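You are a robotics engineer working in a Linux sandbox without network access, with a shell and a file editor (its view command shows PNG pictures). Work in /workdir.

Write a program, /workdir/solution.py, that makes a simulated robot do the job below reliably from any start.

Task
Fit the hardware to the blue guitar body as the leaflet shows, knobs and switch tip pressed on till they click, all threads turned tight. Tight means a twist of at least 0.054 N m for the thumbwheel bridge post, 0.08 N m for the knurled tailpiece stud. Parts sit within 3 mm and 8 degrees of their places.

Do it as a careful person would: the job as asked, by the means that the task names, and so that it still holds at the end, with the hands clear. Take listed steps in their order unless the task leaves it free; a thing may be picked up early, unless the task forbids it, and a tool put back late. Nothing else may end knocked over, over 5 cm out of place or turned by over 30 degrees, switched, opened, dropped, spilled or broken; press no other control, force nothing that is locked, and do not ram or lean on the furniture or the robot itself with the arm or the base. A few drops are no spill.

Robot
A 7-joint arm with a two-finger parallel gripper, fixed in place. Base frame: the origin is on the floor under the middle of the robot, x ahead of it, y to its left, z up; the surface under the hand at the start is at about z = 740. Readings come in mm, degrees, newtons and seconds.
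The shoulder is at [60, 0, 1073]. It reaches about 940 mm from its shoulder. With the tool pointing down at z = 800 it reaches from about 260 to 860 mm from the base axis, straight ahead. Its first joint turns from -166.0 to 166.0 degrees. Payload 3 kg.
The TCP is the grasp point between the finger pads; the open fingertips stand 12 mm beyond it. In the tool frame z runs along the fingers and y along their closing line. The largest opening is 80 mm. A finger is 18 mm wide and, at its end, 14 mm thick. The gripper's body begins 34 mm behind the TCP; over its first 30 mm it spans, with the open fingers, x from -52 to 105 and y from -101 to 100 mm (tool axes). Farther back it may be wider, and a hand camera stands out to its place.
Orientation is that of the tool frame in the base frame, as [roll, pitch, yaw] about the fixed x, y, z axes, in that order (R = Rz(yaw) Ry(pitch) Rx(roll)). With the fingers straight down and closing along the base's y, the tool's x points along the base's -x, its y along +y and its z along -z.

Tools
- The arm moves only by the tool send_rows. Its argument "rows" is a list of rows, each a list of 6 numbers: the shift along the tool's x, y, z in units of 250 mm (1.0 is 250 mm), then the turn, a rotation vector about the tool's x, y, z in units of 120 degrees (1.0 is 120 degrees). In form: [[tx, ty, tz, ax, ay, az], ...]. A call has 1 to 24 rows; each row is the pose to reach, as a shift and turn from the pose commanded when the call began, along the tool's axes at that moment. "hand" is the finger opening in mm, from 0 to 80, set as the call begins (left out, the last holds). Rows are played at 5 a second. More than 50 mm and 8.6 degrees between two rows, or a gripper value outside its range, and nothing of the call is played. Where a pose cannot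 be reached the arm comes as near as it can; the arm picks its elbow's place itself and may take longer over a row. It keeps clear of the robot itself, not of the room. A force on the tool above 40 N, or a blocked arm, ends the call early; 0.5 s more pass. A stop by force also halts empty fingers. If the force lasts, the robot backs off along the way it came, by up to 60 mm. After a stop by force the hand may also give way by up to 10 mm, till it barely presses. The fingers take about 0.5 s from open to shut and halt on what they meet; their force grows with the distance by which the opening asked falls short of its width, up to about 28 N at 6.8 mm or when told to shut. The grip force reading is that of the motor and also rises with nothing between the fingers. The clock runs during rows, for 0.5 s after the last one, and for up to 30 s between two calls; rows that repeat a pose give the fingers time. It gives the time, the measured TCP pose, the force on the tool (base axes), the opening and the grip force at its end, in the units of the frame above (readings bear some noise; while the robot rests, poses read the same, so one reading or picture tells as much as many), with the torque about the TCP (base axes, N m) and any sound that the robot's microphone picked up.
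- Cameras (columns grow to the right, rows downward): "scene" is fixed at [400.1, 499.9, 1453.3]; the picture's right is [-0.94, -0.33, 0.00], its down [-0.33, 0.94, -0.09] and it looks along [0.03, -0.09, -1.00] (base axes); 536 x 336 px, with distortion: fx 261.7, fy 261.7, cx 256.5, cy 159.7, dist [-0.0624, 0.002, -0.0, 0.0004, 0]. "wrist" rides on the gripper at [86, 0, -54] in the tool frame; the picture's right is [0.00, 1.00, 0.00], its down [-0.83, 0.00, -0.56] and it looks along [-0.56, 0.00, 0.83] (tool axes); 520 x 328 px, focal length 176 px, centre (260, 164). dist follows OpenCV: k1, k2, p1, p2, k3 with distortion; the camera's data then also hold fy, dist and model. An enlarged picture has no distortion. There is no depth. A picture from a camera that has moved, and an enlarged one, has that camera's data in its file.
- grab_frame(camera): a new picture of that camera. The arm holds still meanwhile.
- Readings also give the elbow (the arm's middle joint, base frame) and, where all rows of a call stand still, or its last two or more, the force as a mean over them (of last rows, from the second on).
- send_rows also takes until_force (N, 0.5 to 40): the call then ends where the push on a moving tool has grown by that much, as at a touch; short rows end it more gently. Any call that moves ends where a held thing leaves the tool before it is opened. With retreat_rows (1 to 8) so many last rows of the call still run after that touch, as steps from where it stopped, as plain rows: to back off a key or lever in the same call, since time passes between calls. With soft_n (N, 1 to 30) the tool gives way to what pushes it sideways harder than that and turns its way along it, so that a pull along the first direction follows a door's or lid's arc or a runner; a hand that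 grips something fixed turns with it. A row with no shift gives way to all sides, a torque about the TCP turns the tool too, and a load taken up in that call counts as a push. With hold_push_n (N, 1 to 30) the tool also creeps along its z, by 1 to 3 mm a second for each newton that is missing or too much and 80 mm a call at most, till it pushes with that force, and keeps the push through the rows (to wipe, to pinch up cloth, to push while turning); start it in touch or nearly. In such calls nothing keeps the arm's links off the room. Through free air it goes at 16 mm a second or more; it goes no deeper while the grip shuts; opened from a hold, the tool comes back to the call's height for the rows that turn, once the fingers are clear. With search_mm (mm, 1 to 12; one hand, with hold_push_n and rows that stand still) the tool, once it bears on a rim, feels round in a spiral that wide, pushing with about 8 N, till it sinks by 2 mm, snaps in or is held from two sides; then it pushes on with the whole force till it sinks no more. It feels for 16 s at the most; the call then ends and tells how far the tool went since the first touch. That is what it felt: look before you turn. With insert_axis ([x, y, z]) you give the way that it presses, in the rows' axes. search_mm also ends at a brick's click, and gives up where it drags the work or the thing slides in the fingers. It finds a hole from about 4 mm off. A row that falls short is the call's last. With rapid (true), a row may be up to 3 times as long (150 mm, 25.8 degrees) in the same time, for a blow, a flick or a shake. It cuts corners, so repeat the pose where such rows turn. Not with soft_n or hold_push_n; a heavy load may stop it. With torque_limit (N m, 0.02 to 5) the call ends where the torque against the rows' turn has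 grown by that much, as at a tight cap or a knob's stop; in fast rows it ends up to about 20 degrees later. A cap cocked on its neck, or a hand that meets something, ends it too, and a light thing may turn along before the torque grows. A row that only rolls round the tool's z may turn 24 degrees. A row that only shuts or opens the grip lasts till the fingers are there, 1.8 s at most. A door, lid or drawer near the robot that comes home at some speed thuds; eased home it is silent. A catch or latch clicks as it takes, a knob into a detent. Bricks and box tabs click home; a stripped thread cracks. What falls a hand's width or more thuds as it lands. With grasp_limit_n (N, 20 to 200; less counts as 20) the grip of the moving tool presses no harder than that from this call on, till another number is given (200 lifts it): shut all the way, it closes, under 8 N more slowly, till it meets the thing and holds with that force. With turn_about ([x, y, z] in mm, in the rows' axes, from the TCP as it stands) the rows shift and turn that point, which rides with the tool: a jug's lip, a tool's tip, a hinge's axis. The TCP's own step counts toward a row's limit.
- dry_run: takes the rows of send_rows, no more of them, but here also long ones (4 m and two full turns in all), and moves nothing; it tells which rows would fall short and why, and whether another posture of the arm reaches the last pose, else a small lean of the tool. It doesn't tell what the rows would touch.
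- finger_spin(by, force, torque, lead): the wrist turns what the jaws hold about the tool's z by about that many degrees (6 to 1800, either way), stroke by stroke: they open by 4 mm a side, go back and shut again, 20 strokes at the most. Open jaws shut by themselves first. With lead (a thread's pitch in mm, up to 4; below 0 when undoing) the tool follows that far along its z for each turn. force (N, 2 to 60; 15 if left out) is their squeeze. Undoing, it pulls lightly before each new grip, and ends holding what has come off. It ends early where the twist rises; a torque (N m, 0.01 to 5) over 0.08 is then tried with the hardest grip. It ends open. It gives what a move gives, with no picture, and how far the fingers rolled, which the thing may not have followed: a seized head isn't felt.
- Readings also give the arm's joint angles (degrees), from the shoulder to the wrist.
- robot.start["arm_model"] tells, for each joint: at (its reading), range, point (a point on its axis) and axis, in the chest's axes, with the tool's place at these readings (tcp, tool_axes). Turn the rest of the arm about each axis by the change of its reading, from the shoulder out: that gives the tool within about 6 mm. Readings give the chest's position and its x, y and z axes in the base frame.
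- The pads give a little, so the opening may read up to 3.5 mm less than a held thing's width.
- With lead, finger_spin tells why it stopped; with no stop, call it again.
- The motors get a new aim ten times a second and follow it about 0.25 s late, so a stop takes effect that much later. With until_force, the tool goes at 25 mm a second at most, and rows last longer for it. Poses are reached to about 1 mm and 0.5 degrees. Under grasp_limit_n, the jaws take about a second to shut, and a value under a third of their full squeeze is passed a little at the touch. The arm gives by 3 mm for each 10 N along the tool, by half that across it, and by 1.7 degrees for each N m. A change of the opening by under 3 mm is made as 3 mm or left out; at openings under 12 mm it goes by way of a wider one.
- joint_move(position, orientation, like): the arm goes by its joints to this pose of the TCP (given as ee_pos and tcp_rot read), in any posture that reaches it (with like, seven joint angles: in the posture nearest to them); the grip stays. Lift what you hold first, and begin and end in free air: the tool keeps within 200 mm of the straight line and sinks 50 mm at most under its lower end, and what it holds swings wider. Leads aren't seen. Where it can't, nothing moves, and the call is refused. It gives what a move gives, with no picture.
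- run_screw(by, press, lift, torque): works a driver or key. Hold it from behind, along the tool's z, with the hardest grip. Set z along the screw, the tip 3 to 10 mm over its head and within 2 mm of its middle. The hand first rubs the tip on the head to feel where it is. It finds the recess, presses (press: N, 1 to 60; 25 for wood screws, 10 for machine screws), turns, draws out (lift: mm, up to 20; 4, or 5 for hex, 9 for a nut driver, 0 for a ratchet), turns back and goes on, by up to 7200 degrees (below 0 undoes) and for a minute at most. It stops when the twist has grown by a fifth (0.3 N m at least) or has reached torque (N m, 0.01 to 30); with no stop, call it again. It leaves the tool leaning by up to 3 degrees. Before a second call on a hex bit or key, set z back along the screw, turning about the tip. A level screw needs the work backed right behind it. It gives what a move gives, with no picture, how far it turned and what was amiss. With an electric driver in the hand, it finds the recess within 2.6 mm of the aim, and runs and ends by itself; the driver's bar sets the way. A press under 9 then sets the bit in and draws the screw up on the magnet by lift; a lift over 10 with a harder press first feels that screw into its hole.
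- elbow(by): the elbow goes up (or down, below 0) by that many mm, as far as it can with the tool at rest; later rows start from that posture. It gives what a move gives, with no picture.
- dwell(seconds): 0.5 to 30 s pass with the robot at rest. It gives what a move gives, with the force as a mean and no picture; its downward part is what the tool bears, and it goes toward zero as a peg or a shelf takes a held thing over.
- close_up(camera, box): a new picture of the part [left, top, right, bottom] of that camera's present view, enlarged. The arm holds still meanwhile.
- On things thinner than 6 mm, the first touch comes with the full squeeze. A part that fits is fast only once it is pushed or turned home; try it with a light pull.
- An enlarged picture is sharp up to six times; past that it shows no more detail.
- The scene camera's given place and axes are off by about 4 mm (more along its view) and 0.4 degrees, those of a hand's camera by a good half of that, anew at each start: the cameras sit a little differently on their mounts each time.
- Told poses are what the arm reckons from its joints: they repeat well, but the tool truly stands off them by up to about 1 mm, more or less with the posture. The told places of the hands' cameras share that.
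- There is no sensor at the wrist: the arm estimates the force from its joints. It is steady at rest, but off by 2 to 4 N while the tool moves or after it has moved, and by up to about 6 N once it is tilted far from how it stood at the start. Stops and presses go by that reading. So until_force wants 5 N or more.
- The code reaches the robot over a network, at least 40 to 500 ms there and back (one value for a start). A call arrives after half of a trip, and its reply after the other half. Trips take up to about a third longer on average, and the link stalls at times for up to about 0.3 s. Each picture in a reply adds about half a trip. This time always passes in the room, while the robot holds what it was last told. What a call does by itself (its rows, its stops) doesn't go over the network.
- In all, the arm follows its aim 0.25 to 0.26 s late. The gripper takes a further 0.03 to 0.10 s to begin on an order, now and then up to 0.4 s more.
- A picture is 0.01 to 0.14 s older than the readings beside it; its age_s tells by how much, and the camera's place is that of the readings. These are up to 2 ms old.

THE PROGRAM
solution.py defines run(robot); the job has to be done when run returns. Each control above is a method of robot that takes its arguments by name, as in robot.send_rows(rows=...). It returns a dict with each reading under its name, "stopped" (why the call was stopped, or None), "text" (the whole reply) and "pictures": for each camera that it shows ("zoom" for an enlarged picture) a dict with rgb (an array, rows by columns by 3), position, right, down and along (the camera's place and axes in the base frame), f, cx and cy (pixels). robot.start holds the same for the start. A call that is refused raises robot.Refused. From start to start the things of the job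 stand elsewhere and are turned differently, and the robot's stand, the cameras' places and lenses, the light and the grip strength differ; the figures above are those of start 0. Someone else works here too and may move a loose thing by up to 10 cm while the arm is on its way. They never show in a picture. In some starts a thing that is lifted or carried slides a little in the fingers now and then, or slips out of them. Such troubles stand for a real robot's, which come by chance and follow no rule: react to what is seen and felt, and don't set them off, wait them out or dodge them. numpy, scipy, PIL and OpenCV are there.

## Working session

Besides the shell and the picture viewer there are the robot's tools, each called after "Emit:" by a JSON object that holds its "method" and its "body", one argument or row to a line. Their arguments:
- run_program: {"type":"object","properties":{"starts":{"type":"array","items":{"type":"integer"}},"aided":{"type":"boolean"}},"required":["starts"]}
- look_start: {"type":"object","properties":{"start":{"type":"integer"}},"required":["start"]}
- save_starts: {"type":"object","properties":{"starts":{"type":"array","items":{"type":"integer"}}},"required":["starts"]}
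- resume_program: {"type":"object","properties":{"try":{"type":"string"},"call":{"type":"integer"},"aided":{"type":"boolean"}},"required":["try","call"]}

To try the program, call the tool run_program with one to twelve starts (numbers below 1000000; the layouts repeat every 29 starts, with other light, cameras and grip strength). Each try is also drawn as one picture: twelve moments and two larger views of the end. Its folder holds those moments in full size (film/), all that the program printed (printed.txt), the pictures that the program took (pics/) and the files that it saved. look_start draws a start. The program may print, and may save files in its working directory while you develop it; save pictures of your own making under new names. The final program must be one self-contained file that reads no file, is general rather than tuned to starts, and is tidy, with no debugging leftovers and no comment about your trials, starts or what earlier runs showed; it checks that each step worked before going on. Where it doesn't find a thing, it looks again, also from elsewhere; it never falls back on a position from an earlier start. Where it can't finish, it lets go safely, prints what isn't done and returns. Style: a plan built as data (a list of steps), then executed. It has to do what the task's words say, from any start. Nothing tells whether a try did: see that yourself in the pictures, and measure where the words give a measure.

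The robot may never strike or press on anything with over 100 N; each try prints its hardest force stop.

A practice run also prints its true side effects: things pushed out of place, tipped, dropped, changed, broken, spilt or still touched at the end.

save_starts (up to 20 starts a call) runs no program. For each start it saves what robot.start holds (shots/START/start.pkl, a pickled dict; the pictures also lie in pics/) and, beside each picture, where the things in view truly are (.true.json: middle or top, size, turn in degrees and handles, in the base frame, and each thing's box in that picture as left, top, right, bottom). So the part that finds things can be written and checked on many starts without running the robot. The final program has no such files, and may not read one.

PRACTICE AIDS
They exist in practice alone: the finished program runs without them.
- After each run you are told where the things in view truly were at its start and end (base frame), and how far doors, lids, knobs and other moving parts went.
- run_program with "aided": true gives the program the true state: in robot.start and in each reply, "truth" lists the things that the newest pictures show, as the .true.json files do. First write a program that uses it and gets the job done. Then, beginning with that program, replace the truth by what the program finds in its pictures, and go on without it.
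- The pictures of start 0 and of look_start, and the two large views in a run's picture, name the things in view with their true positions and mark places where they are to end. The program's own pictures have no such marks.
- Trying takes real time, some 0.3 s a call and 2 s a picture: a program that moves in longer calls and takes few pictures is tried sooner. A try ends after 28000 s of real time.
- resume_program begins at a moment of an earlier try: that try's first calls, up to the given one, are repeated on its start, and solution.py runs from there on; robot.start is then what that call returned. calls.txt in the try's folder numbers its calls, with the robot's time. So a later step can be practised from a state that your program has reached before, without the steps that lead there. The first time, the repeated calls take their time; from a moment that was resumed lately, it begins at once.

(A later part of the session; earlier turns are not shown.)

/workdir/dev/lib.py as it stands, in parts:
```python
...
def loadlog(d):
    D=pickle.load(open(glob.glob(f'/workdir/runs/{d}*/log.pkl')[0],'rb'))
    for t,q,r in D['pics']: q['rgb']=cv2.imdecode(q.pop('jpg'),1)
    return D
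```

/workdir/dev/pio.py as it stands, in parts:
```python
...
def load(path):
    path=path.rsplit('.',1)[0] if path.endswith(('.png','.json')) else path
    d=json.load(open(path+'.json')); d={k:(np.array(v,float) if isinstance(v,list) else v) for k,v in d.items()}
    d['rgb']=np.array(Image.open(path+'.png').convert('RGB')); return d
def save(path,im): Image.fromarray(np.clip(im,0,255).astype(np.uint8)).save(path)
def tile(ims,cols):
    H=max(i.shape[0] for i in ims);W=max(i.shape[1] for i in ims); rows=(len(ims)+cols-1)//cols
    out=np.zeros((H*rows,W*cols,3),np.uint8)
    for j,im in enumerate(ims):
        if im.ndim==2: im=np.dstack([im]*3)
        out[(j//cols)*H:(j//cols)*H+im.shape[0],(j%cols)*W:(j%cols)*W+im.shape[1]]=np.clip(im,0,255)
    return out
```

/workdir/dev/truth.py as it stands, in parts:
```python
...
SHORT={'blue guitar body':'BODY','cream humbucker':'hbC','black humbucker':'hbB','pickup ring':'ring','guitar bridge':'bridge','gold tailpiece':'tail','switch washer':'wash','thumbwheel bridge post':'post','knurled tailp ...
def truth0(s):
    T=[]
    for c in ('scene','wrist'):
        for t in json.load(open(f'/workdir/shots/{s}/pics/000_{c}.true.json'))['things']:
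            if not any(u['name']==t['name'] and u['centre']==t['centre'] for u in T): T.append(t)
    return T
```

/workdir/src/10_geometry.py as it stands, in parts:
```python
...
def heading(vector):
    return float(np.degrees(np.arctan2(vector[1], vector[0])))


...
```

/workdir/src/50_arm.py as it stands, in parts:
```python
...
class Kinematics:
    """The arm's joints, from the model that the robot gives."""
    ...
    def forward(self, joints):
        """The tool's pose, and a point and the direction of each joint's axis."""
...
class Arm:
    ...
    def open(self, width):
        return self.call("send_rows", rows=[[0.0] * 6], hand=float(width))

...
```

```bash
cd /workdir; cat dev/lib.py dev/pio.py dev/devrun.py dev/truth.py dev/expbase.py dev/exp4.py
```

```text
import sys, glob, pickle, time
sys.path.insert(0,'/workdir/dev')
from pio import *
for _f in sorted(glob.glob('/workdir/src/*.py')):
    exec(compile(open(_f).read(),_f,'exec'))
def draw(view, items, zoom=1, color=(255,0,0)):
    im=cv2.resize(view.rgb,None,fx=zoom,fy=zoom,interpolation=cv2.INTER_CUBIC) if zoom!=1 else view.rgb.copy()
    for shape,place in items:
        c,px,n,s=view.outline(shape,place)
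        for p in px:
            q=np.round((p+.5)*zoom-.5).astype(int); cv2.circle(im,tuple(int(v) for v in q),1 if zoom>1 else 0,color,-1)
    return im
def ortho(view, frame, xr, yr, res):
    xs=np.arange(xr[0],xr[1],1/res); ys=np.arange(yr[1],yr[0],-1/res)
    G=np.dstack([*np.meshgrid(xs,ys),np.zeros((len(ys),len(xs)))])
    px,_=view.project(apply(frame,G))
    return cv2.remap(view.rgb,px.astype(np.float32),None,cv2.INTER_CUBIC), view.inside(px)
def loadlog(d):
    D=pickle.load(open(glob.glob(f'/workdir/runs/{d}*/log.pkl')[0],'rb'))
    for t,q,r in D['pics']: q['rgb']=cv2.imdecode(q.pop('jpg'),1)
    return D
import json, numpy as np, cv2, glob, os
from PIL import Image
def load(path):
    path=path.rsplit('.',1)[0] if path.endswith(('.png','.json')) else path
    d=json.load(open(path+'.json')); d={k:(np.array(v,float) if isinstance(v,list) else v) for k,v in d.items()}
    d['rgb']=np.array(Image.open(path+'.png').convert('RGB')); return d
def save(path,im): Image.fromarray(np.clip(im,0,255).astype(np.uint8)).save(path)
def tile(ims,cols):
    H=max(i.shape[0] for i in ims);W=max(i.shape[1] for i in ims); rows=(len(ims)+cols-1)//cols
    out=np.zeros((H*rows,W*cols,3),np.uint8)
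    for j,im in enumerate(ims):
        if im.ndim==2: im=np.dstack([im]*3)
        out[(j//cols)*H:(j//cols)*H+im.shape[0],(j%cols)*W:(j%cols)*W+im.shape[1]]=np.clip(im,0,255)
    return out


# ---- dev only ----
import pickle, time
SHORT={'blue guitar body':'BODY','cream humbucker':'hbC','black humbucker':'hbB','pickup ring':'ring','guitar bridge':'bridge','gold tailpiece':'tail','switch washer':'wash','thumbwheel bridge post':'post','knurled tailpiece stud':'stud','gold volume knob':'kG','black tone knob':'kB','switch tip':'tip','hardware leaflet':'leaf','bridge parts board':'bb','pickup parts board':'pb'}
USUAL={'mean force','stops so far','t','ee_pos','tcp_rot','contact_force','torque','width','grip_force','joint angles','elbow','chest position','chest axes',"joints allow a turn about the tool's z of"}
class Spy:
    loud=True
    """wraps the robot: records pictures and truth"""
    def __init__(s,robot):
        s._r=robot; s.start=robot.start; s.Refused=robot.Refused; s.pics=[]; s.tag=''; s.things=[]; s.last=robot.start; s.n=0; s._truth(robot.start)
    def _truth(s,r):
        for t in r.get('truth',[]) or []:
            t=dict(t,name=SHORT.get(t['name'],t['name']))
            s.things=[u for u in s.things if not(u['name']==t['name'] and np.linalg.norm(np.subtract(u['centre'],t['centre']))<4)]+[t]
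    def __getattr__(s,k):
        f=getattr(s._r,k)
        def g(**a):
            r=f(**a); s._truth(r); s.n+=1
            if 'ee_pos' in r: s.last=r
            odd=[l for l in r['text'].split('\n') if l.split(':')[0] not in USUAL and not l.startswith(('stopped in row','picture')) and l.strip()]
            if odd and k not in('close_up','grab_frame') and s.loud: print(f'   [{s.n} {k}]',' | '.join(odd)[:420])
            for p in r.get('pictures',{}).values():
                q=dict(p); q['jpg']=cv2.imencode('.png',q.pop('rgb'))[1]
                s.pics.append((s.tag,q,{k:s.last[k] for k in('ee_pos','tcp_rot','width','joint angles')}))
            return r
        return g
    def dump(s,**k): pickle.dump(dict(pics=s.pics,things=s.things,start={a:b for a,b in s.start.items()},**k),open('log.pkl','wb'))
def brief(r): return ' '.join(f"{k}={r[k]}" for k in r if k not in('pictures','truth','text','chest position','chest axes','arm_model','elbow','joint angles',"joints allow a turn about the tool's z of"))
import json
SHORT={'blue guitar body':'BODY','cream humbucker':'hbC','black humbucker':'hbB','pickup ring':'ring','guitar bridge':'bridge','gold tailpiece':'tail','switch washer':'wash','thumbwheel bridge post':'post','knurled tailpiece stud':'stud','gold volume knob':'kG','black tone knob':'kB','switch tip':'tip','hardware leaflet':'leaf','bridge parts board':'bb','pickup parts board':'pb'}
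def truth0(s):
    T=[]
    for c in ('scene','wrist'):
        for t in json.load(open(f'/workdir/shots/{s}/pics/000_{c}.true.json'))['things']:
            if not any(u['name']==t['name'] and u['centre']==t['centre'] for u in T): T.append(t)
    return T
def calibrate(a):
    V=[]; a.call('dwell',seconds=.5)
    for w in (0,30):
        a.open(w); v=a.picture(apply(a.tool,list(itertools.product((-10,10),(-w/2-20,w/2+20),(-20,14))))); v.camera=a.mount; V.append((v,fingers(max(a.width,0))))
    T=search(V[0][1],[np.eye(4)],[V[0][0]],lattice((7,7,7),.4),.5)[0]
    T=fit(V[0][1],T,[V[0][0]],give=(9,9,9,.01,.01,.01)); T2=fit(V[1][1],T,[V[1][0]],give=(9,9,9,.01,.01,.01),reaches=(.7,.5,.4))
    print('fingers',T[:3,3].round(2),T2[:3,3].round(2))
    a.correction=inverse(a.mount)@inverse(pose((T[:3,3]+T2[:3,3])/2))@a.mount
def box(c,h,hz=0): return np.array(c)+np.array(list(itertools.product((-h,h),(-h,h),(-hz,hz))))
SH={}
def shp(n):
    if n not in SH: SH[n]={'hbC':lambda:humbucker('cream'),'hbB':lambda:humbucker('black'),'ring':pickup_ring,'post':bridge_post,'stud':tailpiece_stud,'bridge':bridge,'tail':tailpiece,'kG':lambda:knob('gold'),'kB':lambda:knob('black'),'wash':switch_washer,'tip':switch_tip,'top':guitar_top}[n]()
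    return SH[n]
class Ex:
    def __init__(s,robot):
        s.r=robot=Spy(robot); s.a=Arm(robot); s.used=[]
    def go(s,T):
        q=next(s.a.kinematics.postures(T),None)
        if q is None: raise Trouble('no posture')
        s.a.swing_to(T,q)
    def best(s,Ts):
        c=[(abs(q[6]+45)+2*tilt_of(T@turn(X,180)),k) for k,T in enumerate(Ts) for q in itertools.islice(s.a.kinematics.postures(T),1)]
        return Ts[min(c)[1]]
    def see(s,pts): s.a.call('dwell',seconds=.5); return s.a.picture(pts)
    def say(s,tag,r=None):
        r=r or s.a.reading; p=apply(inverse(s.B),s.a.tool[:3,3])
        print(f"#{s.r.n} {tag} t{r['t']:.0f} p{p.round(1)} F{np.round(r['contact_force'],1)} w{r['width']} g{r['grip_force']}",(r['stopped'] or '')[:50])
    def body(s):
        b=[t for t in s.r.things if t['name']=='BODY'][0]
        s.B=pose([*b['centre'][:2],784])@turn(Z,b['yaw'])@shift(0,3)
    def pick(s,name,near,gz,opening,round_=False,gx=0):
        a=s.a; S=shp(name); s.r.tag='pick'+name
        t=min([t for t in s.r.things if t['name']==name] or [dict(centre=near,yaw=0,tilt=0)],key=lambda t:t['tilt']+1000*(t['centre'][2]>780)+100*any(t['centre']==u for u in s.used)); s.used.append(t['centre'])
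        Ps=[pose(t['centre'])@turn(Z,t['yaw']+k)@turn(X,u)@turn(Y,v)@pose(-S.centre) for k in((0,) if round_ else (0,180)) for u,v in {(0,0),(t['tilt'],0),(-t['tilt'],0),(0,t['tilt']),(0,-t['tilt'])}]
        c=np.array(t['centre']); yaws=[heading(c)+k for k in (180,)] if round_ else [t['yaw']+90,t['yaw']+270]
        H=s.best([pose(c+[0,0,75])@upright(y) for y in yaws]); a.open(80); s.go(H)
        V=[s.see(box(c,S.radius+6,8))]; a.slide(H@shift(-70,0,-10)); V.append(s.see(box(c,S.radius+6,8)))
        P=search(S,Ps,V,lattice((4,4,3),.7),.7)[0]; P=fit(S,P,V,give=(9,9,9,3,3,.01 if round_ else 5))
        print(name,'at',P[:3,3].round(1),'tilt %.1f'%tilt_of(P),np.round(edge_support(S,P,V)))
        if t['tilt']==0: P=swing(P[:3,2],Z); P=None or fit(S,pose(c)@turn(Z,t['yaw'] if name!='tail' else s.tailyaw(Ps,S,V))@pose(-S.centre),V,give=(9,9,9,.01,.01,.01 if round_ else 5))
        if round_: P=pose(P[:3,3])@swing(Z,P[:3,2])@turn(Z,heading(c)+90)
        G=s.best([P@shift(gx,0,gz)@upright(y) for y in (90,270)])
        s.go(G@shift(z=-60)); a.open(opening); a.slide(G@shift(z=-15)); a.slide(G,3,until_force=6); a.open(0); s.say('shut')
        held=inverse(a.tool)@P; a.slide(shift(z=905-a.tool[2,3])@a.tool)
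        s.r.tag='held'+name; v=s.see(apply(a.tool@held,box(S.centre,S.radius*.75+5,8))); v.screens=[(fingers(a.width),a.tool)]
        P=fit(S,a.tool@held,[v],reaches=(1.5,1,.7,.5,.4),give=(2,2,.5,1,1,.01 if round_ else 1)); new=inverse(a.tool)@P
        print(' held',held[:3,3].round(1),'->',new[:3,3].round(1),rotation_vector(new@inverse(held)).round(1),np.round(edge_support(S,P,[v])))
        s.held=new; s.S=S
    def tailyaw(s,Ps,S,V): return heading(search(S,Ps,V,lattice((4,4,3),.7),.7)[0][:3,0])
    def hover(s,at,yaws,h=30,see=55):
        a=s.a; s.r.tag='hover'
        T=s.best([s.B@shift(*at)@turn(Z,y)@inverse(s.held) for y in yaws]); L=inverse(s.B)@T
        s.go(pose([*T[:2,3],905],T[:3,:3])); a.slide(shift(z=h)@T)
        v=s.see(apply(s.B,box([at[0],at[1],0],see))); v.screens=[(fingers(a.width),a.tool),(s.S,a.tool@s.held)]+[(S,s.B@P) for S,P in s.done]
        B=fit(shp('top'),s.B,[v],reaches=(2,1.5,1,.7,.5,.4),give=(3,3,.5,.01,.01,.3)); print(' body',(apply(inverse(s.B),apply(B,at))-at).round(2),rotation_vector(B@inverse(s.B)).round(2),np.round(edge_support(shp('top'),B,[v]))); s.B=B
        return B@L
    def leave(s,w,at,look=True):
        a=s.a; a.open(w); s.say('open'); a.slide(shift(z=30)@a.tool); s.done.append((s.S,inverse(s.B)@shift(z=-30)@a.tool@s.held))
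        if look: s.r.tag='after'; a.open(60); s.see(apply(s.B,box([at[0],at[1],0],s.S.radius+8)))
        a.slide(shift(z=905-a.tool[2,3])@a.tool)
def run(robot):
    e=Ex(robot); a=e.a; e.body(); e.done=[]
    def yaw(nm,xy):
        c=apply(e.B,[*xy,0]); L=robot.close_up(camera='wrist',box=[160,60,360,200])['truth']; L=[t for t in L if SHORT.get(t['name'])==nm and np.linalg.norm(t['centre'][:2]-c[:2])<9]
        return (L[0]['centre'][2],L[0]['yaw'],L[0]['tilt']) if L else None
    def roll(T,deg,step=23.5,**k):
        n=int(np.ceil(abs(deg)/step)); return a.call('send_rows',rows=[[0,0,0,0,0,deg*j/n/120] for j in range(1,n+1)],**k)
    def tq(n=4): return np.round([a.call('dwell',seconds=.5)['torque'][2] for _ in range(n)],2)
    try:
        e.go(e.B@shift(-40,0,120)@upright(270)); calibrate(a); a.open(80)
        V=[e.see(apply(e.B,box([-20,0,0],90)))]; a.slide(a.tool@shift(-80,0,0)); V.append(e.see(apply(e.B,box([-20,0,0],90))))
        e.B=fit(shp('top'),e.B,V,reaches=(4,3,2,1,.5,.4),give=(9,9,9,.01,.01,3)); print('B',e.B[:3,3].round(2))
        nm,xy='post',POST_BUSHINGS[0]
        e.pick(nm,None,25.5,26,True); at=np.array([*xy,0.]); T=e.hover(at,range(0,360,15),h=20,see=25)
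        T=T@turn(Z,-190-a.joints[6]); e.go(shift(z=15)@T); print(a.joints)
        a.slide(shift(z=3)@T); a.slide(shift(z=-10)@T,1,until_force=6); e.say('down')
        r=a.call('send_rows',rows=[[0.]*6]*6,hold_push_n=5); e.say('push'); q0=a.joints; T0=a.tool
        for k in range(11):
            r=roll(None,280); q1=a.joints; p1=apply(inverse(e.B),a.tool[:3,3]).round(1); F=r['contact_force']; tz=r['torque'][2]; a.open(12); r2=roll(None,-280)
            z=max(apply(inverse(e.B),T0[:3,3])[2]-.62*(k+1),20.5); T1=pose([*T0[:2,3],e.B[2,3]+z],T0[:3,:3]); a.slide(T1)
            print(k,r['t'],q1.round(),p1,F,tz,r['stopped'] or '',yaw(nm,xy)); a.open(0)
        a.open(22); G=e.B@shift(*xy,13.6)@upright(0); G=e.best([G,G@turn(Z,180)]); e.go(shift(z=15)@G); a.slide(G,3,until_force=6); e.say('wheel'); print('free',tq(), roll(None,45,5,torque_limit=.03)['stopped'],roll(None,-45,5,torque_limit=.02)['stopped'])
        for lim in (.03,.03,.05,.05,.08):
            a.slide(G@turn(Z,-22)); a.open(0); t0=tq(2); T0=a.tool; r=roll(None,45,3,torque_limit=lim); ang=rotation_vector(inverse(T0)@a.tool)[2]
            print('lim',lim,'w',r['width'],'rolled %.1f'%ang,t0,tq(),(r['stopped'] or '')[:90]); a.open(22); print('  ',yaw(nm,xy))
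        for t in(.06,.08,.1,.13,.17,.25):
            a.slide(G); r=a.call('finger_spin',by=20,force=60,torque=t,lead=.8); print('spin',t,r['t'],rotation_vector(inverse(G)@a.tool)[2].round(1),yaw(nm,xy))
    finally: e.r.dump(corr=a.correction,B=e.B); print('.'*2000)
```

```bash
cd /workdir; cat dev/exp2.py dev/exp3.py dev/collect.py; ls runs; ls shots/0 shots/0/pics; ls start0 start0/pics
```

```text
def run(robot):
    e=Ex(robot); a=e.a; e.body(); e.done=[]
    try:
        e.go(e.B@shift(-40,0,120)@upright(270)); calibrate(a); a.open(80)
        V=[e.see(apply(e.B,box([-20,0,0],90)))]; a.slide(a.tool@shift(-80,0,0)); V.append(e.see(apply(e.B,box([-20,0,0],90))))
        e.B=fit(shp('top'),e.B,V,reaches=(4,3,2,1,.5,.4),give=(9,9,9,.01,.01,3)); print('B',e.B[:3,3].round(2))
        for nm,near,xy in (('hbB',[708,111],BRIDGE_CAVITY),('hbC',[638,144],NECK_CAVITY)):
            e.pick(nm,near,18+1.5+12,54); at=np.array([*xy,-18.]); T=e.hover(at,(0,180),h=45)
            a.slide(shift(z=21)@T); a.slide(shift(z=-2)@T,2,until_force=6); e.say('down'); e.leave(48,at)
        for near,xy in (([719,226],BRIDGE_CAVITY),([814,160],NECK_CAVITY)):
            e.pick('ring',near,13.3,62); at=np.array([*xy,0.]); T=e.hover(at,(0,180),h=35)
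            a.slide(shift(z=13)@T); a.slide(shift(z=-2)@T,2,until_force=6); e.say('down'); e.leave(57,at)
        for nm,near,xy,gz in (('stud',[232,646],STUD_BUSHINGS[0],24),('post',[172,455],POST_BUSHINGS[0],16.5)):
            e.pick(nm,near,gz,30,True); at=np.array([*xy,0.]); T=e.hover(at,range(0,360,30),h=20,see=25)
            a.slide(shift(z=3)@T); a.slide(shift(z=-10)@T,1,until_force=6); e.say('down')
            r=a.call('send_rows',rows=[[0.]*6]*6,hold_push_n=6); e.say('push')
            for k in range(4):
                r=a.call('finger_spin',by=360,force=20,torque=.1 if nm=='stud' else .07,lead=1.0); e.say('spin'); print(r['text'].split('ee_pos')[0][-330:], r['torque'])
                e.r.tag='spin'; e.see(apply(e.B,box([*xy,8],22,8)))
            e.leave(30,at)
    finally: e.r.dump(corr=a.correction,B=e.B)
def run(robot):
    e=Ex(robot); a=e.a; e.body(); e.done=[]
    def yaw(nm,xy):
        c=apply(e.B,[*xy,0]); v=a.picture(box(c,22,8)); t=min([t for t in a.reading.get('truth',[])+e.r.things[::-1] if SHORT.get(t['name'],t['name'])==nm],key=lambda t:np.linalg.norm(np.subtract(t['centre'][:2],c[:2]))); print('   truth',t['centre'],t['yaw'],t['tilt'],t['foot_top_z'])
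    try:
        e.go(e.B@shift(-40,0,120)@upright(270)); calibrate(a); a.open(80)
        V=[e.see(apply(e.B,box([-20,0,0],90)))]; a.slide(a.tool@shift(-80,0,0)); V.append(e.see(apply(e.B,box([-20,0,0],90))))
        e.B=fit(shp('top'),e.B,V,reaches=(4,3,2,1,.5,.4),give=(9,9,9,.01,.01,3)); print('B',e.B[:3,3].round(2))
        for nm,xy,gz,lead,tq in (('stud',STUD_BUSHINGS[0],24,1.25,.11),('stud',STUD_BUSHINGS[1],24,1.25,.2),('post',POST_BUSHINGS[0],25.5,.4,.07),('post',POST_BUSHINGS[1],25.5,.4,.1)):
            e.pick(nm,None,gz,26,True); at=np.array([*xy,0.]); T=e.hover(at,range(0,360,30),h=20,see=25)
            a.slide(shift(z=3)@T); a.slide(shift(z=-10)@T,1,until_force=6); e.say('down')
            r=a.call('send_rows',rows=[[0.]*6]*6,hold_push_n=6); e.say('push'); e.r.tag='spin'
            for k in range(3):
                t0=a.reading['t']; r=a.call('finger_spin',by=1800,force=20,torque=tq,lead=lead); e.say('spin'); yaw(nm,xy)
                if k==1 and r['t']-t0<100: 
                    r=a.call('finger_spin',by=90,force=60,torque=tq,lead=lead); e.say('again'); yaw(nm,xy); break
            e.leave(30,at)
        e.pick('bridge',None,16,30); at=np.array([-48.5,0,4.]); T=e.hover(at,(0,180),h=30)
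        a.slide(shift(z=15)@T); a.slide(shift(z=-3)@T,1.5,until_force=6); e.say('down'); e.leave(20,at)
        e.pick('tail',None,14.5,34); at=np.array([-116,0,.6]); T=e.hover(at,(0,),h=30)
        a.slide(shift(z=4)@T); a.slide(T,1.5,until_force=6); e.say('down'); a.slide(e.B@shift(24)@inverse(e.B)@T,2,until_force=6); e.say('slid'); e.leave(25,at+[20,0,0])
        for nm,xy in(('kG',VOLUME_SHAFTS[0]),('kB',TONE_SHAFTS[0])):
            e.pick(nm,None,14.5,38,True); at=np.array([*xy,2.]); T=e.hover(at,range(0,360,30),h=30,see=25)
            a.slide(shift(z=13)@T); a.slide(shift(z=-2)@T,1.5,until_force=6); e.say('down')
            for f in(10,16,24): a.call('send_rows',rows=[[0.]*6]*8,hold_push_n=f); e.say('push')
            e.leave(33,at)
        e.pick('wash',None,10.5,48,True); at=np.array([*SWITCH,2.]); T=e.hover(at,range(0,360,30),h=35,see=25)
        a.slide(shift(z=18)@T); a.slide(shift(z=-2)@T,1.5,until_force=6); e.say('down'); e.leave(41,at)
        w=np.array(e.used[-1]); yw=[t for t in e.r.things if t['name']=='BODY'][0]['yaw']; F=pose([*w[:2],749])@turn(Z,yw)@shift(30,108)
        a.open(80); e.go(F@shift(0,-90,260)@upright(yw+90,34)); v=a.picture(); h=cv2.cvtColor(v.rgb,cv2.COLOR_RGB2HSV).astype(float)
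        m=cv2.blur((h[...,0]<14)*h[...,1]*(h[...,2]>90),(3,3)); m[250:]=0; y,x=np.unravel_index(m.argmax(),m.shape); c=v.on_level([x,y],757.5); print('tip',c.round())
        e.pick('tip',list(c),15,24,True); at=np.array([*SWITCH,6.]); T=e.hover(at,range(0,360,30),h=30,see=25)
        a.slide(shift(z=15)@T); a.slide(shift(z=-2)@T,1.5,until_force=6); e.say('down')
        for f in(10,16,24): a.call('send_rows',rows=[[0.]*6]*8,hold_push_n=f); e.say('push')
        e.leave(20,at)
    finally: e.r.dump(corr=a.correction,B=e.B); print('\n'*60)
def run(robot):
    robot=Spy(robot); a=Arm(robot); robot.moves=[]; rng=np.random.default_rng(int(abs(robot.start['ee_pos'][0])*10))
    def go(T):
        q=next(a.kinematics.postures(T),None)
        if q is None: print(robot.tag,'no posture'); return
        t0=a.reading['t']
        try: r=a.swing_to(T,q)
        except robot.Refused as e: print('refused',e); return
        robot.moves.append((q.round(),a.joints,round(r['t']-t0,1),(a.tool[:3,3]-T[:3,3]).round(1),rotation_vector(inverse(T)@a.tool).round(1)))
        e=np.linalg.norm(a.tool[:3,3]-T[:3,3])
        if r['stopped'] or e>3: print(robot.tag,'short',round(e,1),r['stopped'],r['joint angles'])
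    def cam_at(c,R): return pose(np.array(c)-R[:3,:3]@a.mount[:3,3],R[:3,:3])
    def box(c,h): return np.array(c)+np.array(list(itertools.product((-h,h),(-h,h),(0,))))
    b=[t for t in robot.things if t['name']=='BODY'][0]
    B=pose([*b['centre'][:2],780])@turn(Z,b['yaw']); yaw=b['yaw'] if (B[:3,1]@B[:3,3])>0 else b['yaw']-180
    F=pose([*b['centre'][:2],740])@turn(Z,yaw)
    robot.tag='body'; go(cam_at(apply(F,[0,0,330]),upright(yaw+90,34.2))); a.picture()
    a.picture(apply(B,box([0,0,0],130)))
    go(cam_at(apply(B,[-40,0,170]),upright(yaw+90,0))); a.picture(apply(B,box([-40,-20,0],70)))
    robot.tag='fing'
    for w in (0,40):
        a.open(w); a.picture(apply(a.tool,list(itertools.product((-10,10),(-w/2-20,w/2+20),(-20,14)))))
    a.open(80); robot.tag='body'
    go(cam_at(apply(B,[-40,0,170])+F[:3,1]*110,upright(yaw+90,0))); a.picture(apply(B,box([-40,-20,0],80)))
    go(cam_at(apply(B,[-40,0,170])-F[:3,1]*110,upright(yaw+270,0))); a.picture(apply(B,box([-40,-20,0],80)))
    robot.tag='leaf'; go(cam_at(apply(F,[0,50,290]),upright(yaw+270,-20))); a.picture(apply(F,[[-200,250,10],[200,250,10],[-200,330,170],[200,330,170]]))
    for side in (1,-1):
        robot.tag='zone'; go(cam_at(apply(F,[side*345,0,330]),upright(yaw+90,34.2) if side<0 else upright(yaw+270,15))); a.picture()
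        w=[t for t in robot.things if t['name']=='wash'][0]
        G=pose([*w['centre'][:2],740])@turn(Z,w['yaw'])@shift(30 if side>0 else -640,108)
        robot.tag='tile%d'%side
        for y in (-200,-120,-40,40,120,200):
            go(cam_at(apply(G,[0,y,330]),upright(heading(G[:3,1])-10*0,34.2) if side<0 else upright(heading(G[:3,1])+180,20))); a.picture(apply(G,[[-155,y,0],[155,y,0]]))
        for t in list(robot.things):
            c=np.array(t['centre'])
            if t['name'] in('BODY','leaf','bb','pb') or t['name'] not in SHORT.values() or apply(inverse(F),c)[0]*side<0: continue
            if not(t['tilt']>22 or (t['tilt']>3 and rng.random()<.35) or rng.random()<.12): continue
            robot.tag=('part',t); az=heading(c); far=np.hypot(*c[:2])>760
            y=az+(0 if far else rng.choice([0,110,180,250])); R=upright(y,25 if far else 0); e=upright(y)[:3,0]
            h=max(t['size'])/2+10; pts=c+np.array(list(itertools.product((-h,h),(-h,h),(-8,8))))*.8
            go(cam_at([c[0],c[1],925 if far else 900],R)); a.picture(pts)
            go(cam_at(np.array([c[0],c[1],925 if far else 900])+e*(-70 if far else 115),R)); a.picture(pts)
    robot.dump(mount=a.mount,moves=robot.moves)
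    print(' '.join(f"{t['name']}{apply(inverse(F),t['centre'])[:2].round().astype(int).tolist()}T{t['tilt']}y{t['yaw']-yaw:.0f}" for t in robot.things if t['name'] in('tip','leaf','bb','pb')),len(robot.things))
002_start0
003_start0
004_start0
005_start0
006_start1
006_start2
007_start13
007_start2
008_start2
009_start2
010_start0
011_start14
011_start4
012_start14
012_start4
012_start7
012_start9
shots/0:
pics
start.pkl

shots/0/pics:
000_scene.json
000_scene.png
000_scene.true.json
000_wrist.json
000_wrist.png
000_wrist.true.json
start0:
pics

start0/pics:
000_scene.json
000_scene.png
000_wrist.json
000_wrist.png
```

View /workdir/start0/pics/000_scene.png

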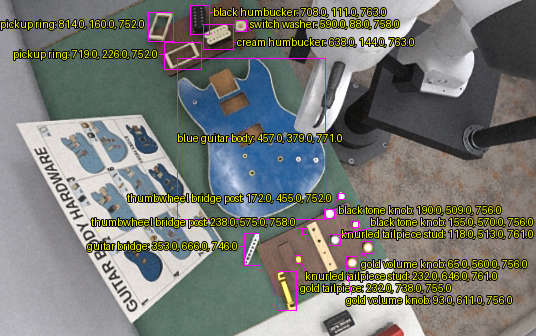

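```bash
cd /workdir; cat > /tmp/a.py <<'E'
exec(open('/workdir/dev/lib.py').read())
ims=[]
for d in ('007_start13','007_start2'):
    D=loadlog(d)
    print([t if isinstance(t,str) else 'p' for t,q,r in D['pics']])
    ims+=[q['rgb'] for t,q,r in D['pics'] if t=='tile-1'][1:5:1][:3]+[q['rgb'] for t,q,r in D['pics'] if t=='tile1'][1:6:2]
save('/tmp/o.png',tile(ims,3))
E
python /tmp/a.py
```

```text
['body', 'body', 'body', 'fing', 'fing', 'body', 'body', 'leaf', 'zone', 'tile1', 'tile1', 'tile1', 'tile1', 'tile1', 'tile1', 'p', 'p', 'zone', 'tile-1', 'tile-1', 'tile-1', 'tile-1', 'tile-1', 'tile-1', 'p', 'p', 'p', 'p', 'p', 'p', 'p', 'p', 'p', 'p']
['body', 'body', 'body', 'fing', 'fing', 'body', 'body', 'leaf', 'zone', 'tile1', 'tile1', 'tile1', 'tile1', 'tile1', 'tile1', 'zone', 'tile-1', 'tile-1', 'tile-1', 'tile-1', 'tile-1', 'tile-1', 'p', 'p', 'p', 'p', 'p', 'p', 'p', 'p', 'p', 'p', 'p', 'p', 'p', 'p', 'p', 'p']
```

View /tmp/o.png

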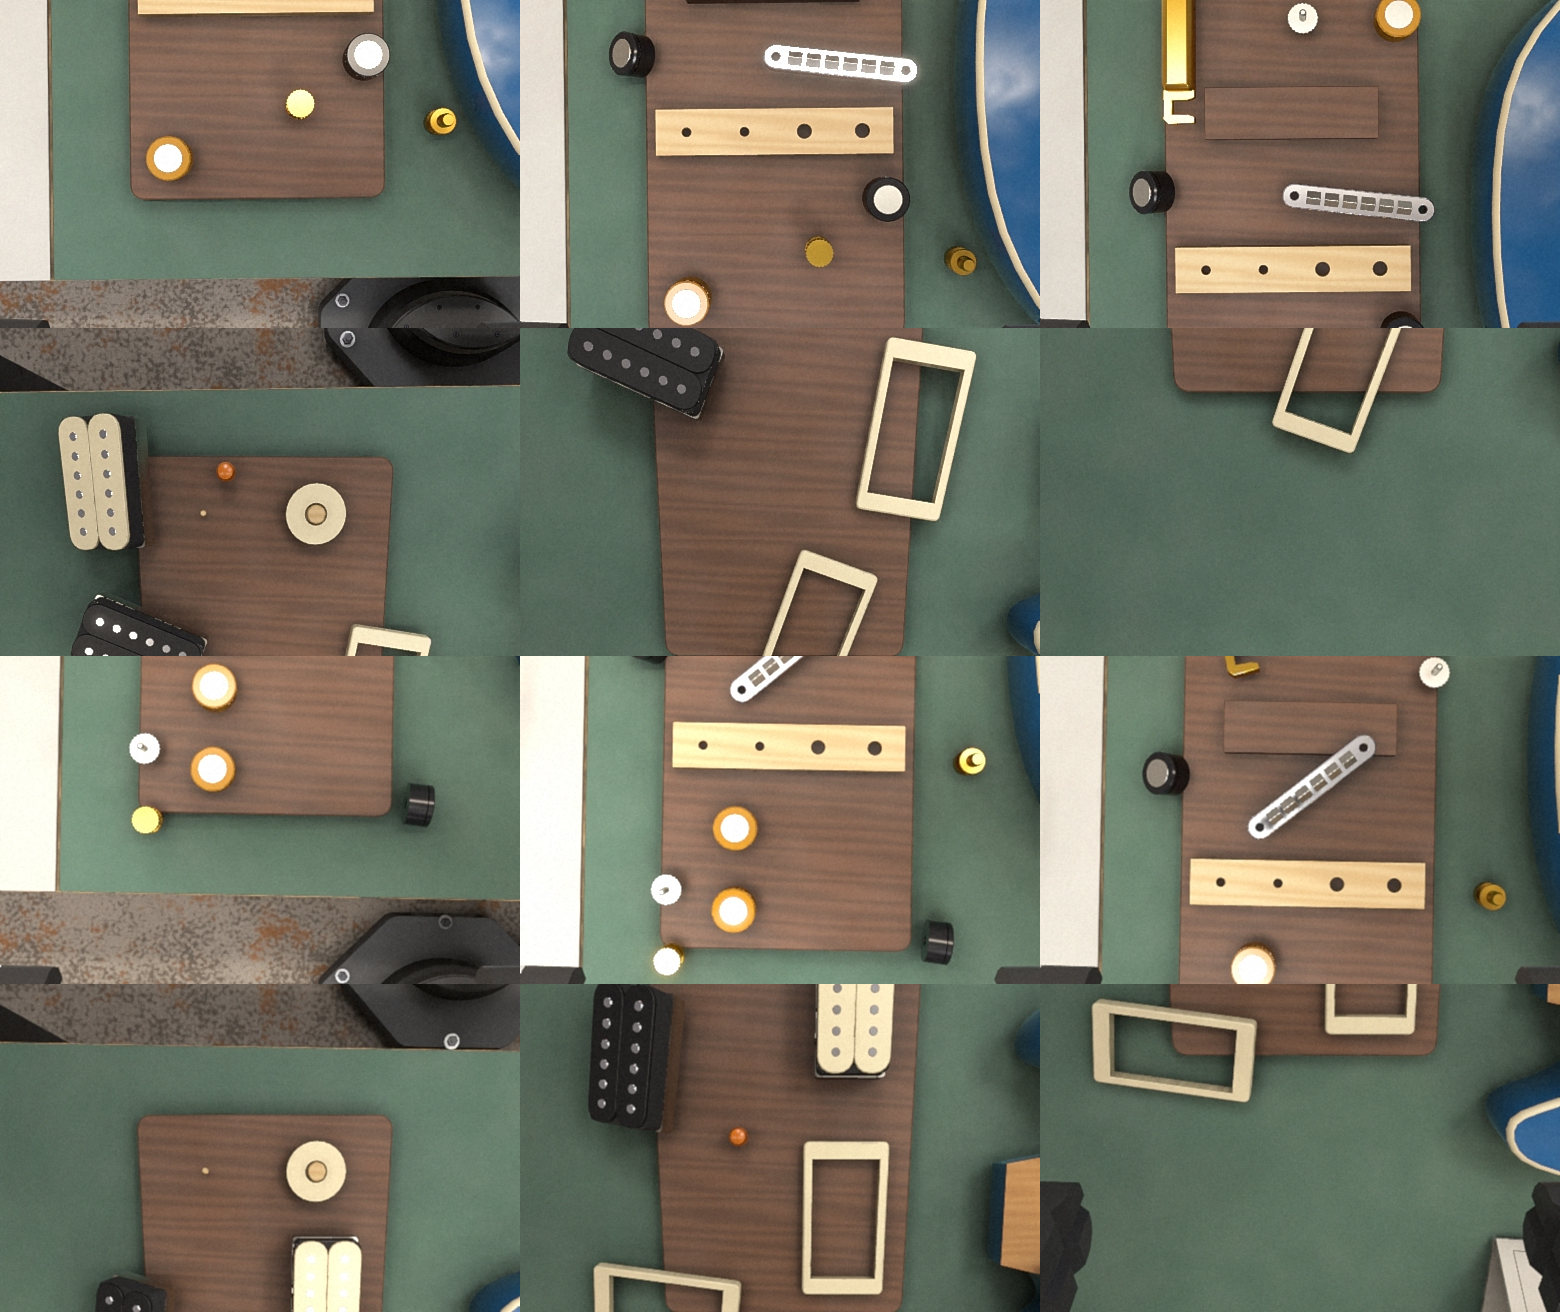

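```bash
cd /workdir; cat > /tmp/a.py <<'E'
exec(open('/workdir/dev/lib.py').read())
from truth import *
D=loadlog('007_start13')
prev=np.array(D['start']['joint angles'])
for q,j,t,e,r in D['moves'][:16]:
    print(np.round(j-prev).astype(int),t,np.round(j-q).astype(int)); prev=j
for s in range(20):
    T=truth0(s); b=[t for t in T if SHORT.get(t['name'])=='BODY'][0]; print(s,np.round(b['centre'][:2]),b['yaw'],'r %.0f'%np.hypot(*b['centre'][:2]),'az %.0f'%heading(b['centre']), np.round(pickle.load(open(f'shots/{s}/start.pkl','rb'))['ee_pos']))
E
python /tmp/a.py; grep -n -B3 -A6 -i "left\|slip" runs/010_start0/printed.txt | head -40; sed -n 40,62p runs/010_start0/calls.txt | cut -c1-220
```

```text
[  -7    0  -49   22  -79  -53 -208] 5.7 [ 3  0 -3 -1 -4  1  3]
[ 15   9   5  -5  62  31 -42] 2.4 [ 2  0 -2  0 -1  0  1]
[ -2  16  -1 -20   2   4  -4] 1.3 [ 3  0 -3  0  0  0  0]
[  0  -7   1   9  -1  -2 182] 5.1 [ 2  0 -3  1 -1  0  0]
[ -5   7  -2 -22  -1  -4  -6] 1.5 [ 4  0 -4  0  2  0 -1]
[-36  15   4 -28  -6  46 -30] 2.0 [ 1  0 -1  0  0  0  0]
[-14 -28   1  38  -6  -7  -6] 2.0 [0 0 0 0 0 0 0]
[  3  11   3 -13   2   4   4] 1.2 [-4  0  3  0  0  0  1]
[  7  11  -2 -15   2   5   3] 1.3 [-1  0  1  0  0  0  0]
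[  2  12   1 -19   1   7   2] 1.4 [-2  0  2  0 -1  1  1]
[  4  16  -2 -26   2  10   1] 1.7 [0 0 1 1 0 0 1]
[-20 -24   1  68   7 -62 -40] 3.0 [-2  0  2  0 -1  0  1]
[ -9  -5  -2   9   2  -4 -13] 1.2 [ 1  0 -1  0  1  0  0]
[ 89 -10  13  -6 -59   3 -11] 3.7 [-12   0  12   0  -1   1   0]
[ 31 -18  -9  19   6  12  16] 1.8 [-3  0  3  0  1 -1  0]
[-6  6 -5 -5 -4 -6 -6] 1.1 [ 2  0 -2  0  0  0  0]
0 [457. 379.] -44.0 r 594 az 40 [ 361.  323. 1099.]
1 [385. 444.] -45.0 r 588 az 49 [ 376.  411. 1022.]
2 [424. 406.] -42.0 r 587 az 44 [   3.  381. 1098.]
3 [377. 359.] 133.0 r 521 az 44 [  11.  494. 1070.]
4 [455. 390.] -47.0 r 599 az 41 [ -24.  380. 1074.]
5 [448. 365.] 143.0 r 578 az 39 [ 110.  532. 1099.]
6 [591. 385.] -50.0 r 705 az 33 [ 314.  364. 1004.]
7 [521. -16.] -88.0 r 521 az -2 [ 450. -143. 1075.]
8 [494. 426.] -47.0 r 652 az 41 [ 215.  457. 1005.]
9 [500. 288.] -45.0 r 577 az 30 [ 173.  496. 1100.]
10 [ 359. -359.] -135.0 r 508 az -45 [ 484. -276. 1015.]
11 [397. 314.] -43.0 r 506 az 38 [ 415.  376. 1004.]
12 [465.  -3.] -92.0 r 465 az -0 [ 396.  107. 1069.]
13 [337. 354.] -43.0 r 489 az 46 [  16.  433. 1004.]
14 [491.   2.] -90.0 r 491 az 0 [ 446. -117. 1073.]
15 [326. 359.] 136.0 r 485 az 48 [ 392.  123. 1090.]
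16 [ 324. -324.] -135.0 r 458 az -45 [ 448. -186. 1084.]
17 [448. 313.] -45.0 r 547 az 35 [ 369.  421. 1044.]
18 [499. 473.] -45.0 r 688 az 43 [  98.  457. 1044.]
19 [391. 396.] -43.0 r 557 az 45 [ 310.  441. 1052.]
40 50.0 s send_rows
41 51.8 s joint_move
42 53.1 s dwell
43 53.4 s close_up
44 54.9 s send_rows
45 56.2 s dwell
46 56.5 s close_up
47 58.2 s joint_move
48 59.4 s send_rows
49 60.6 s send_rows
50 62.4 s send_rows
51 63.6 s send_rows
52 65.0 s send_rows
53 66.3 s dwell
54 66.6 s close_up
55 69.2 s joint_move
56 71.1 s send_rows
57 72.5 s dwell
58 72.8 s close_up
59 73.9 s send_rows
60 77.2 s send_rows
61 78.2 s send_rows
62 79.2 s send_rows
```

```bash
cd /workdir; cat > /tmp/a.py <<'E'
exec(open('/workdir/dev/lib.py').read())
S=pickle.load(open('shots/0/start.pkl','rb')); k=Kinematics(S)
T,p,a=k.forward(k.rest); print(p.round(),a.round(2),T.round(2)); print(S['pictures']['scene'].keys(),{a:b for a,b in S['pictures']['scene'].items() if a!='rgb'})
D=loadlog('007_start13'); ims=[q['rgb'] for t,q,r in D['pics'] if t in('body','leaf','zone')]
save('/tmp/o.png',tile([ims[i] for i in (0,1,5,6,7)]+[pickle.load(open('shots/7/start.pkl','rb'))['pictures']['scene']['rgb']],3))
E
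python /tmp/a.py
```

```text
[[  60.   -0. 1073.]
 [  60.   -0. 1073.]
 [ -13.  -77. 1371.]
 [  40.  -21. 1398.]
 [ 301.  258. 1305.]
 [ 301.  258. 1305.]
 [ 361.  323. 1198.]] [[ 0.    0.    1.  ]
 [-0.73  0.69  0.  ]
 [-0.23 -0.24  0.94]
 [-0.73  0.68 -0.  ]
 [ 0.61  0.66 -0.44]
 [-0.73  0.68  0.  ]
 [ 0.    0.   -1.  ]] [[-1.0000e+00 -0.0000e+00  0.0000e+00  3.6110e+02]
 [-0.0000e+00  1.0000e+00  0.0000e+00  3.2260e+02]
 [-0.0000e+00  0.0000e+00 -1.0000e+00  1.0985e+03]
 [ 0.0000e+00  0.0000e+00  0.0000e+00  1.0000e+00]]
dict_keys(['position', 'right', 'down', 'along', 'f', 'cx', 'cy', 'fy', 'dist', 'model', 'age_s', 'rgb']) {'position': array([ 400.1,  499.9, 1453.3]), 'right': array([-0.9444, -0.3287,  0.    ]), 'down': array([-0.3274,  0.9406, -0.0902]), 'along': array([ 0.0296, -0.0852, -0.9959]), 'f': 261.7, 'cx': 256.5, 'cy': 159.7, 'fy': 261.7, 'dist': array([-0.0624,  0.002 , -0.    ,  0.0004,  0.    ]), 'model': 'radial', 'age_s': 0.04}
```

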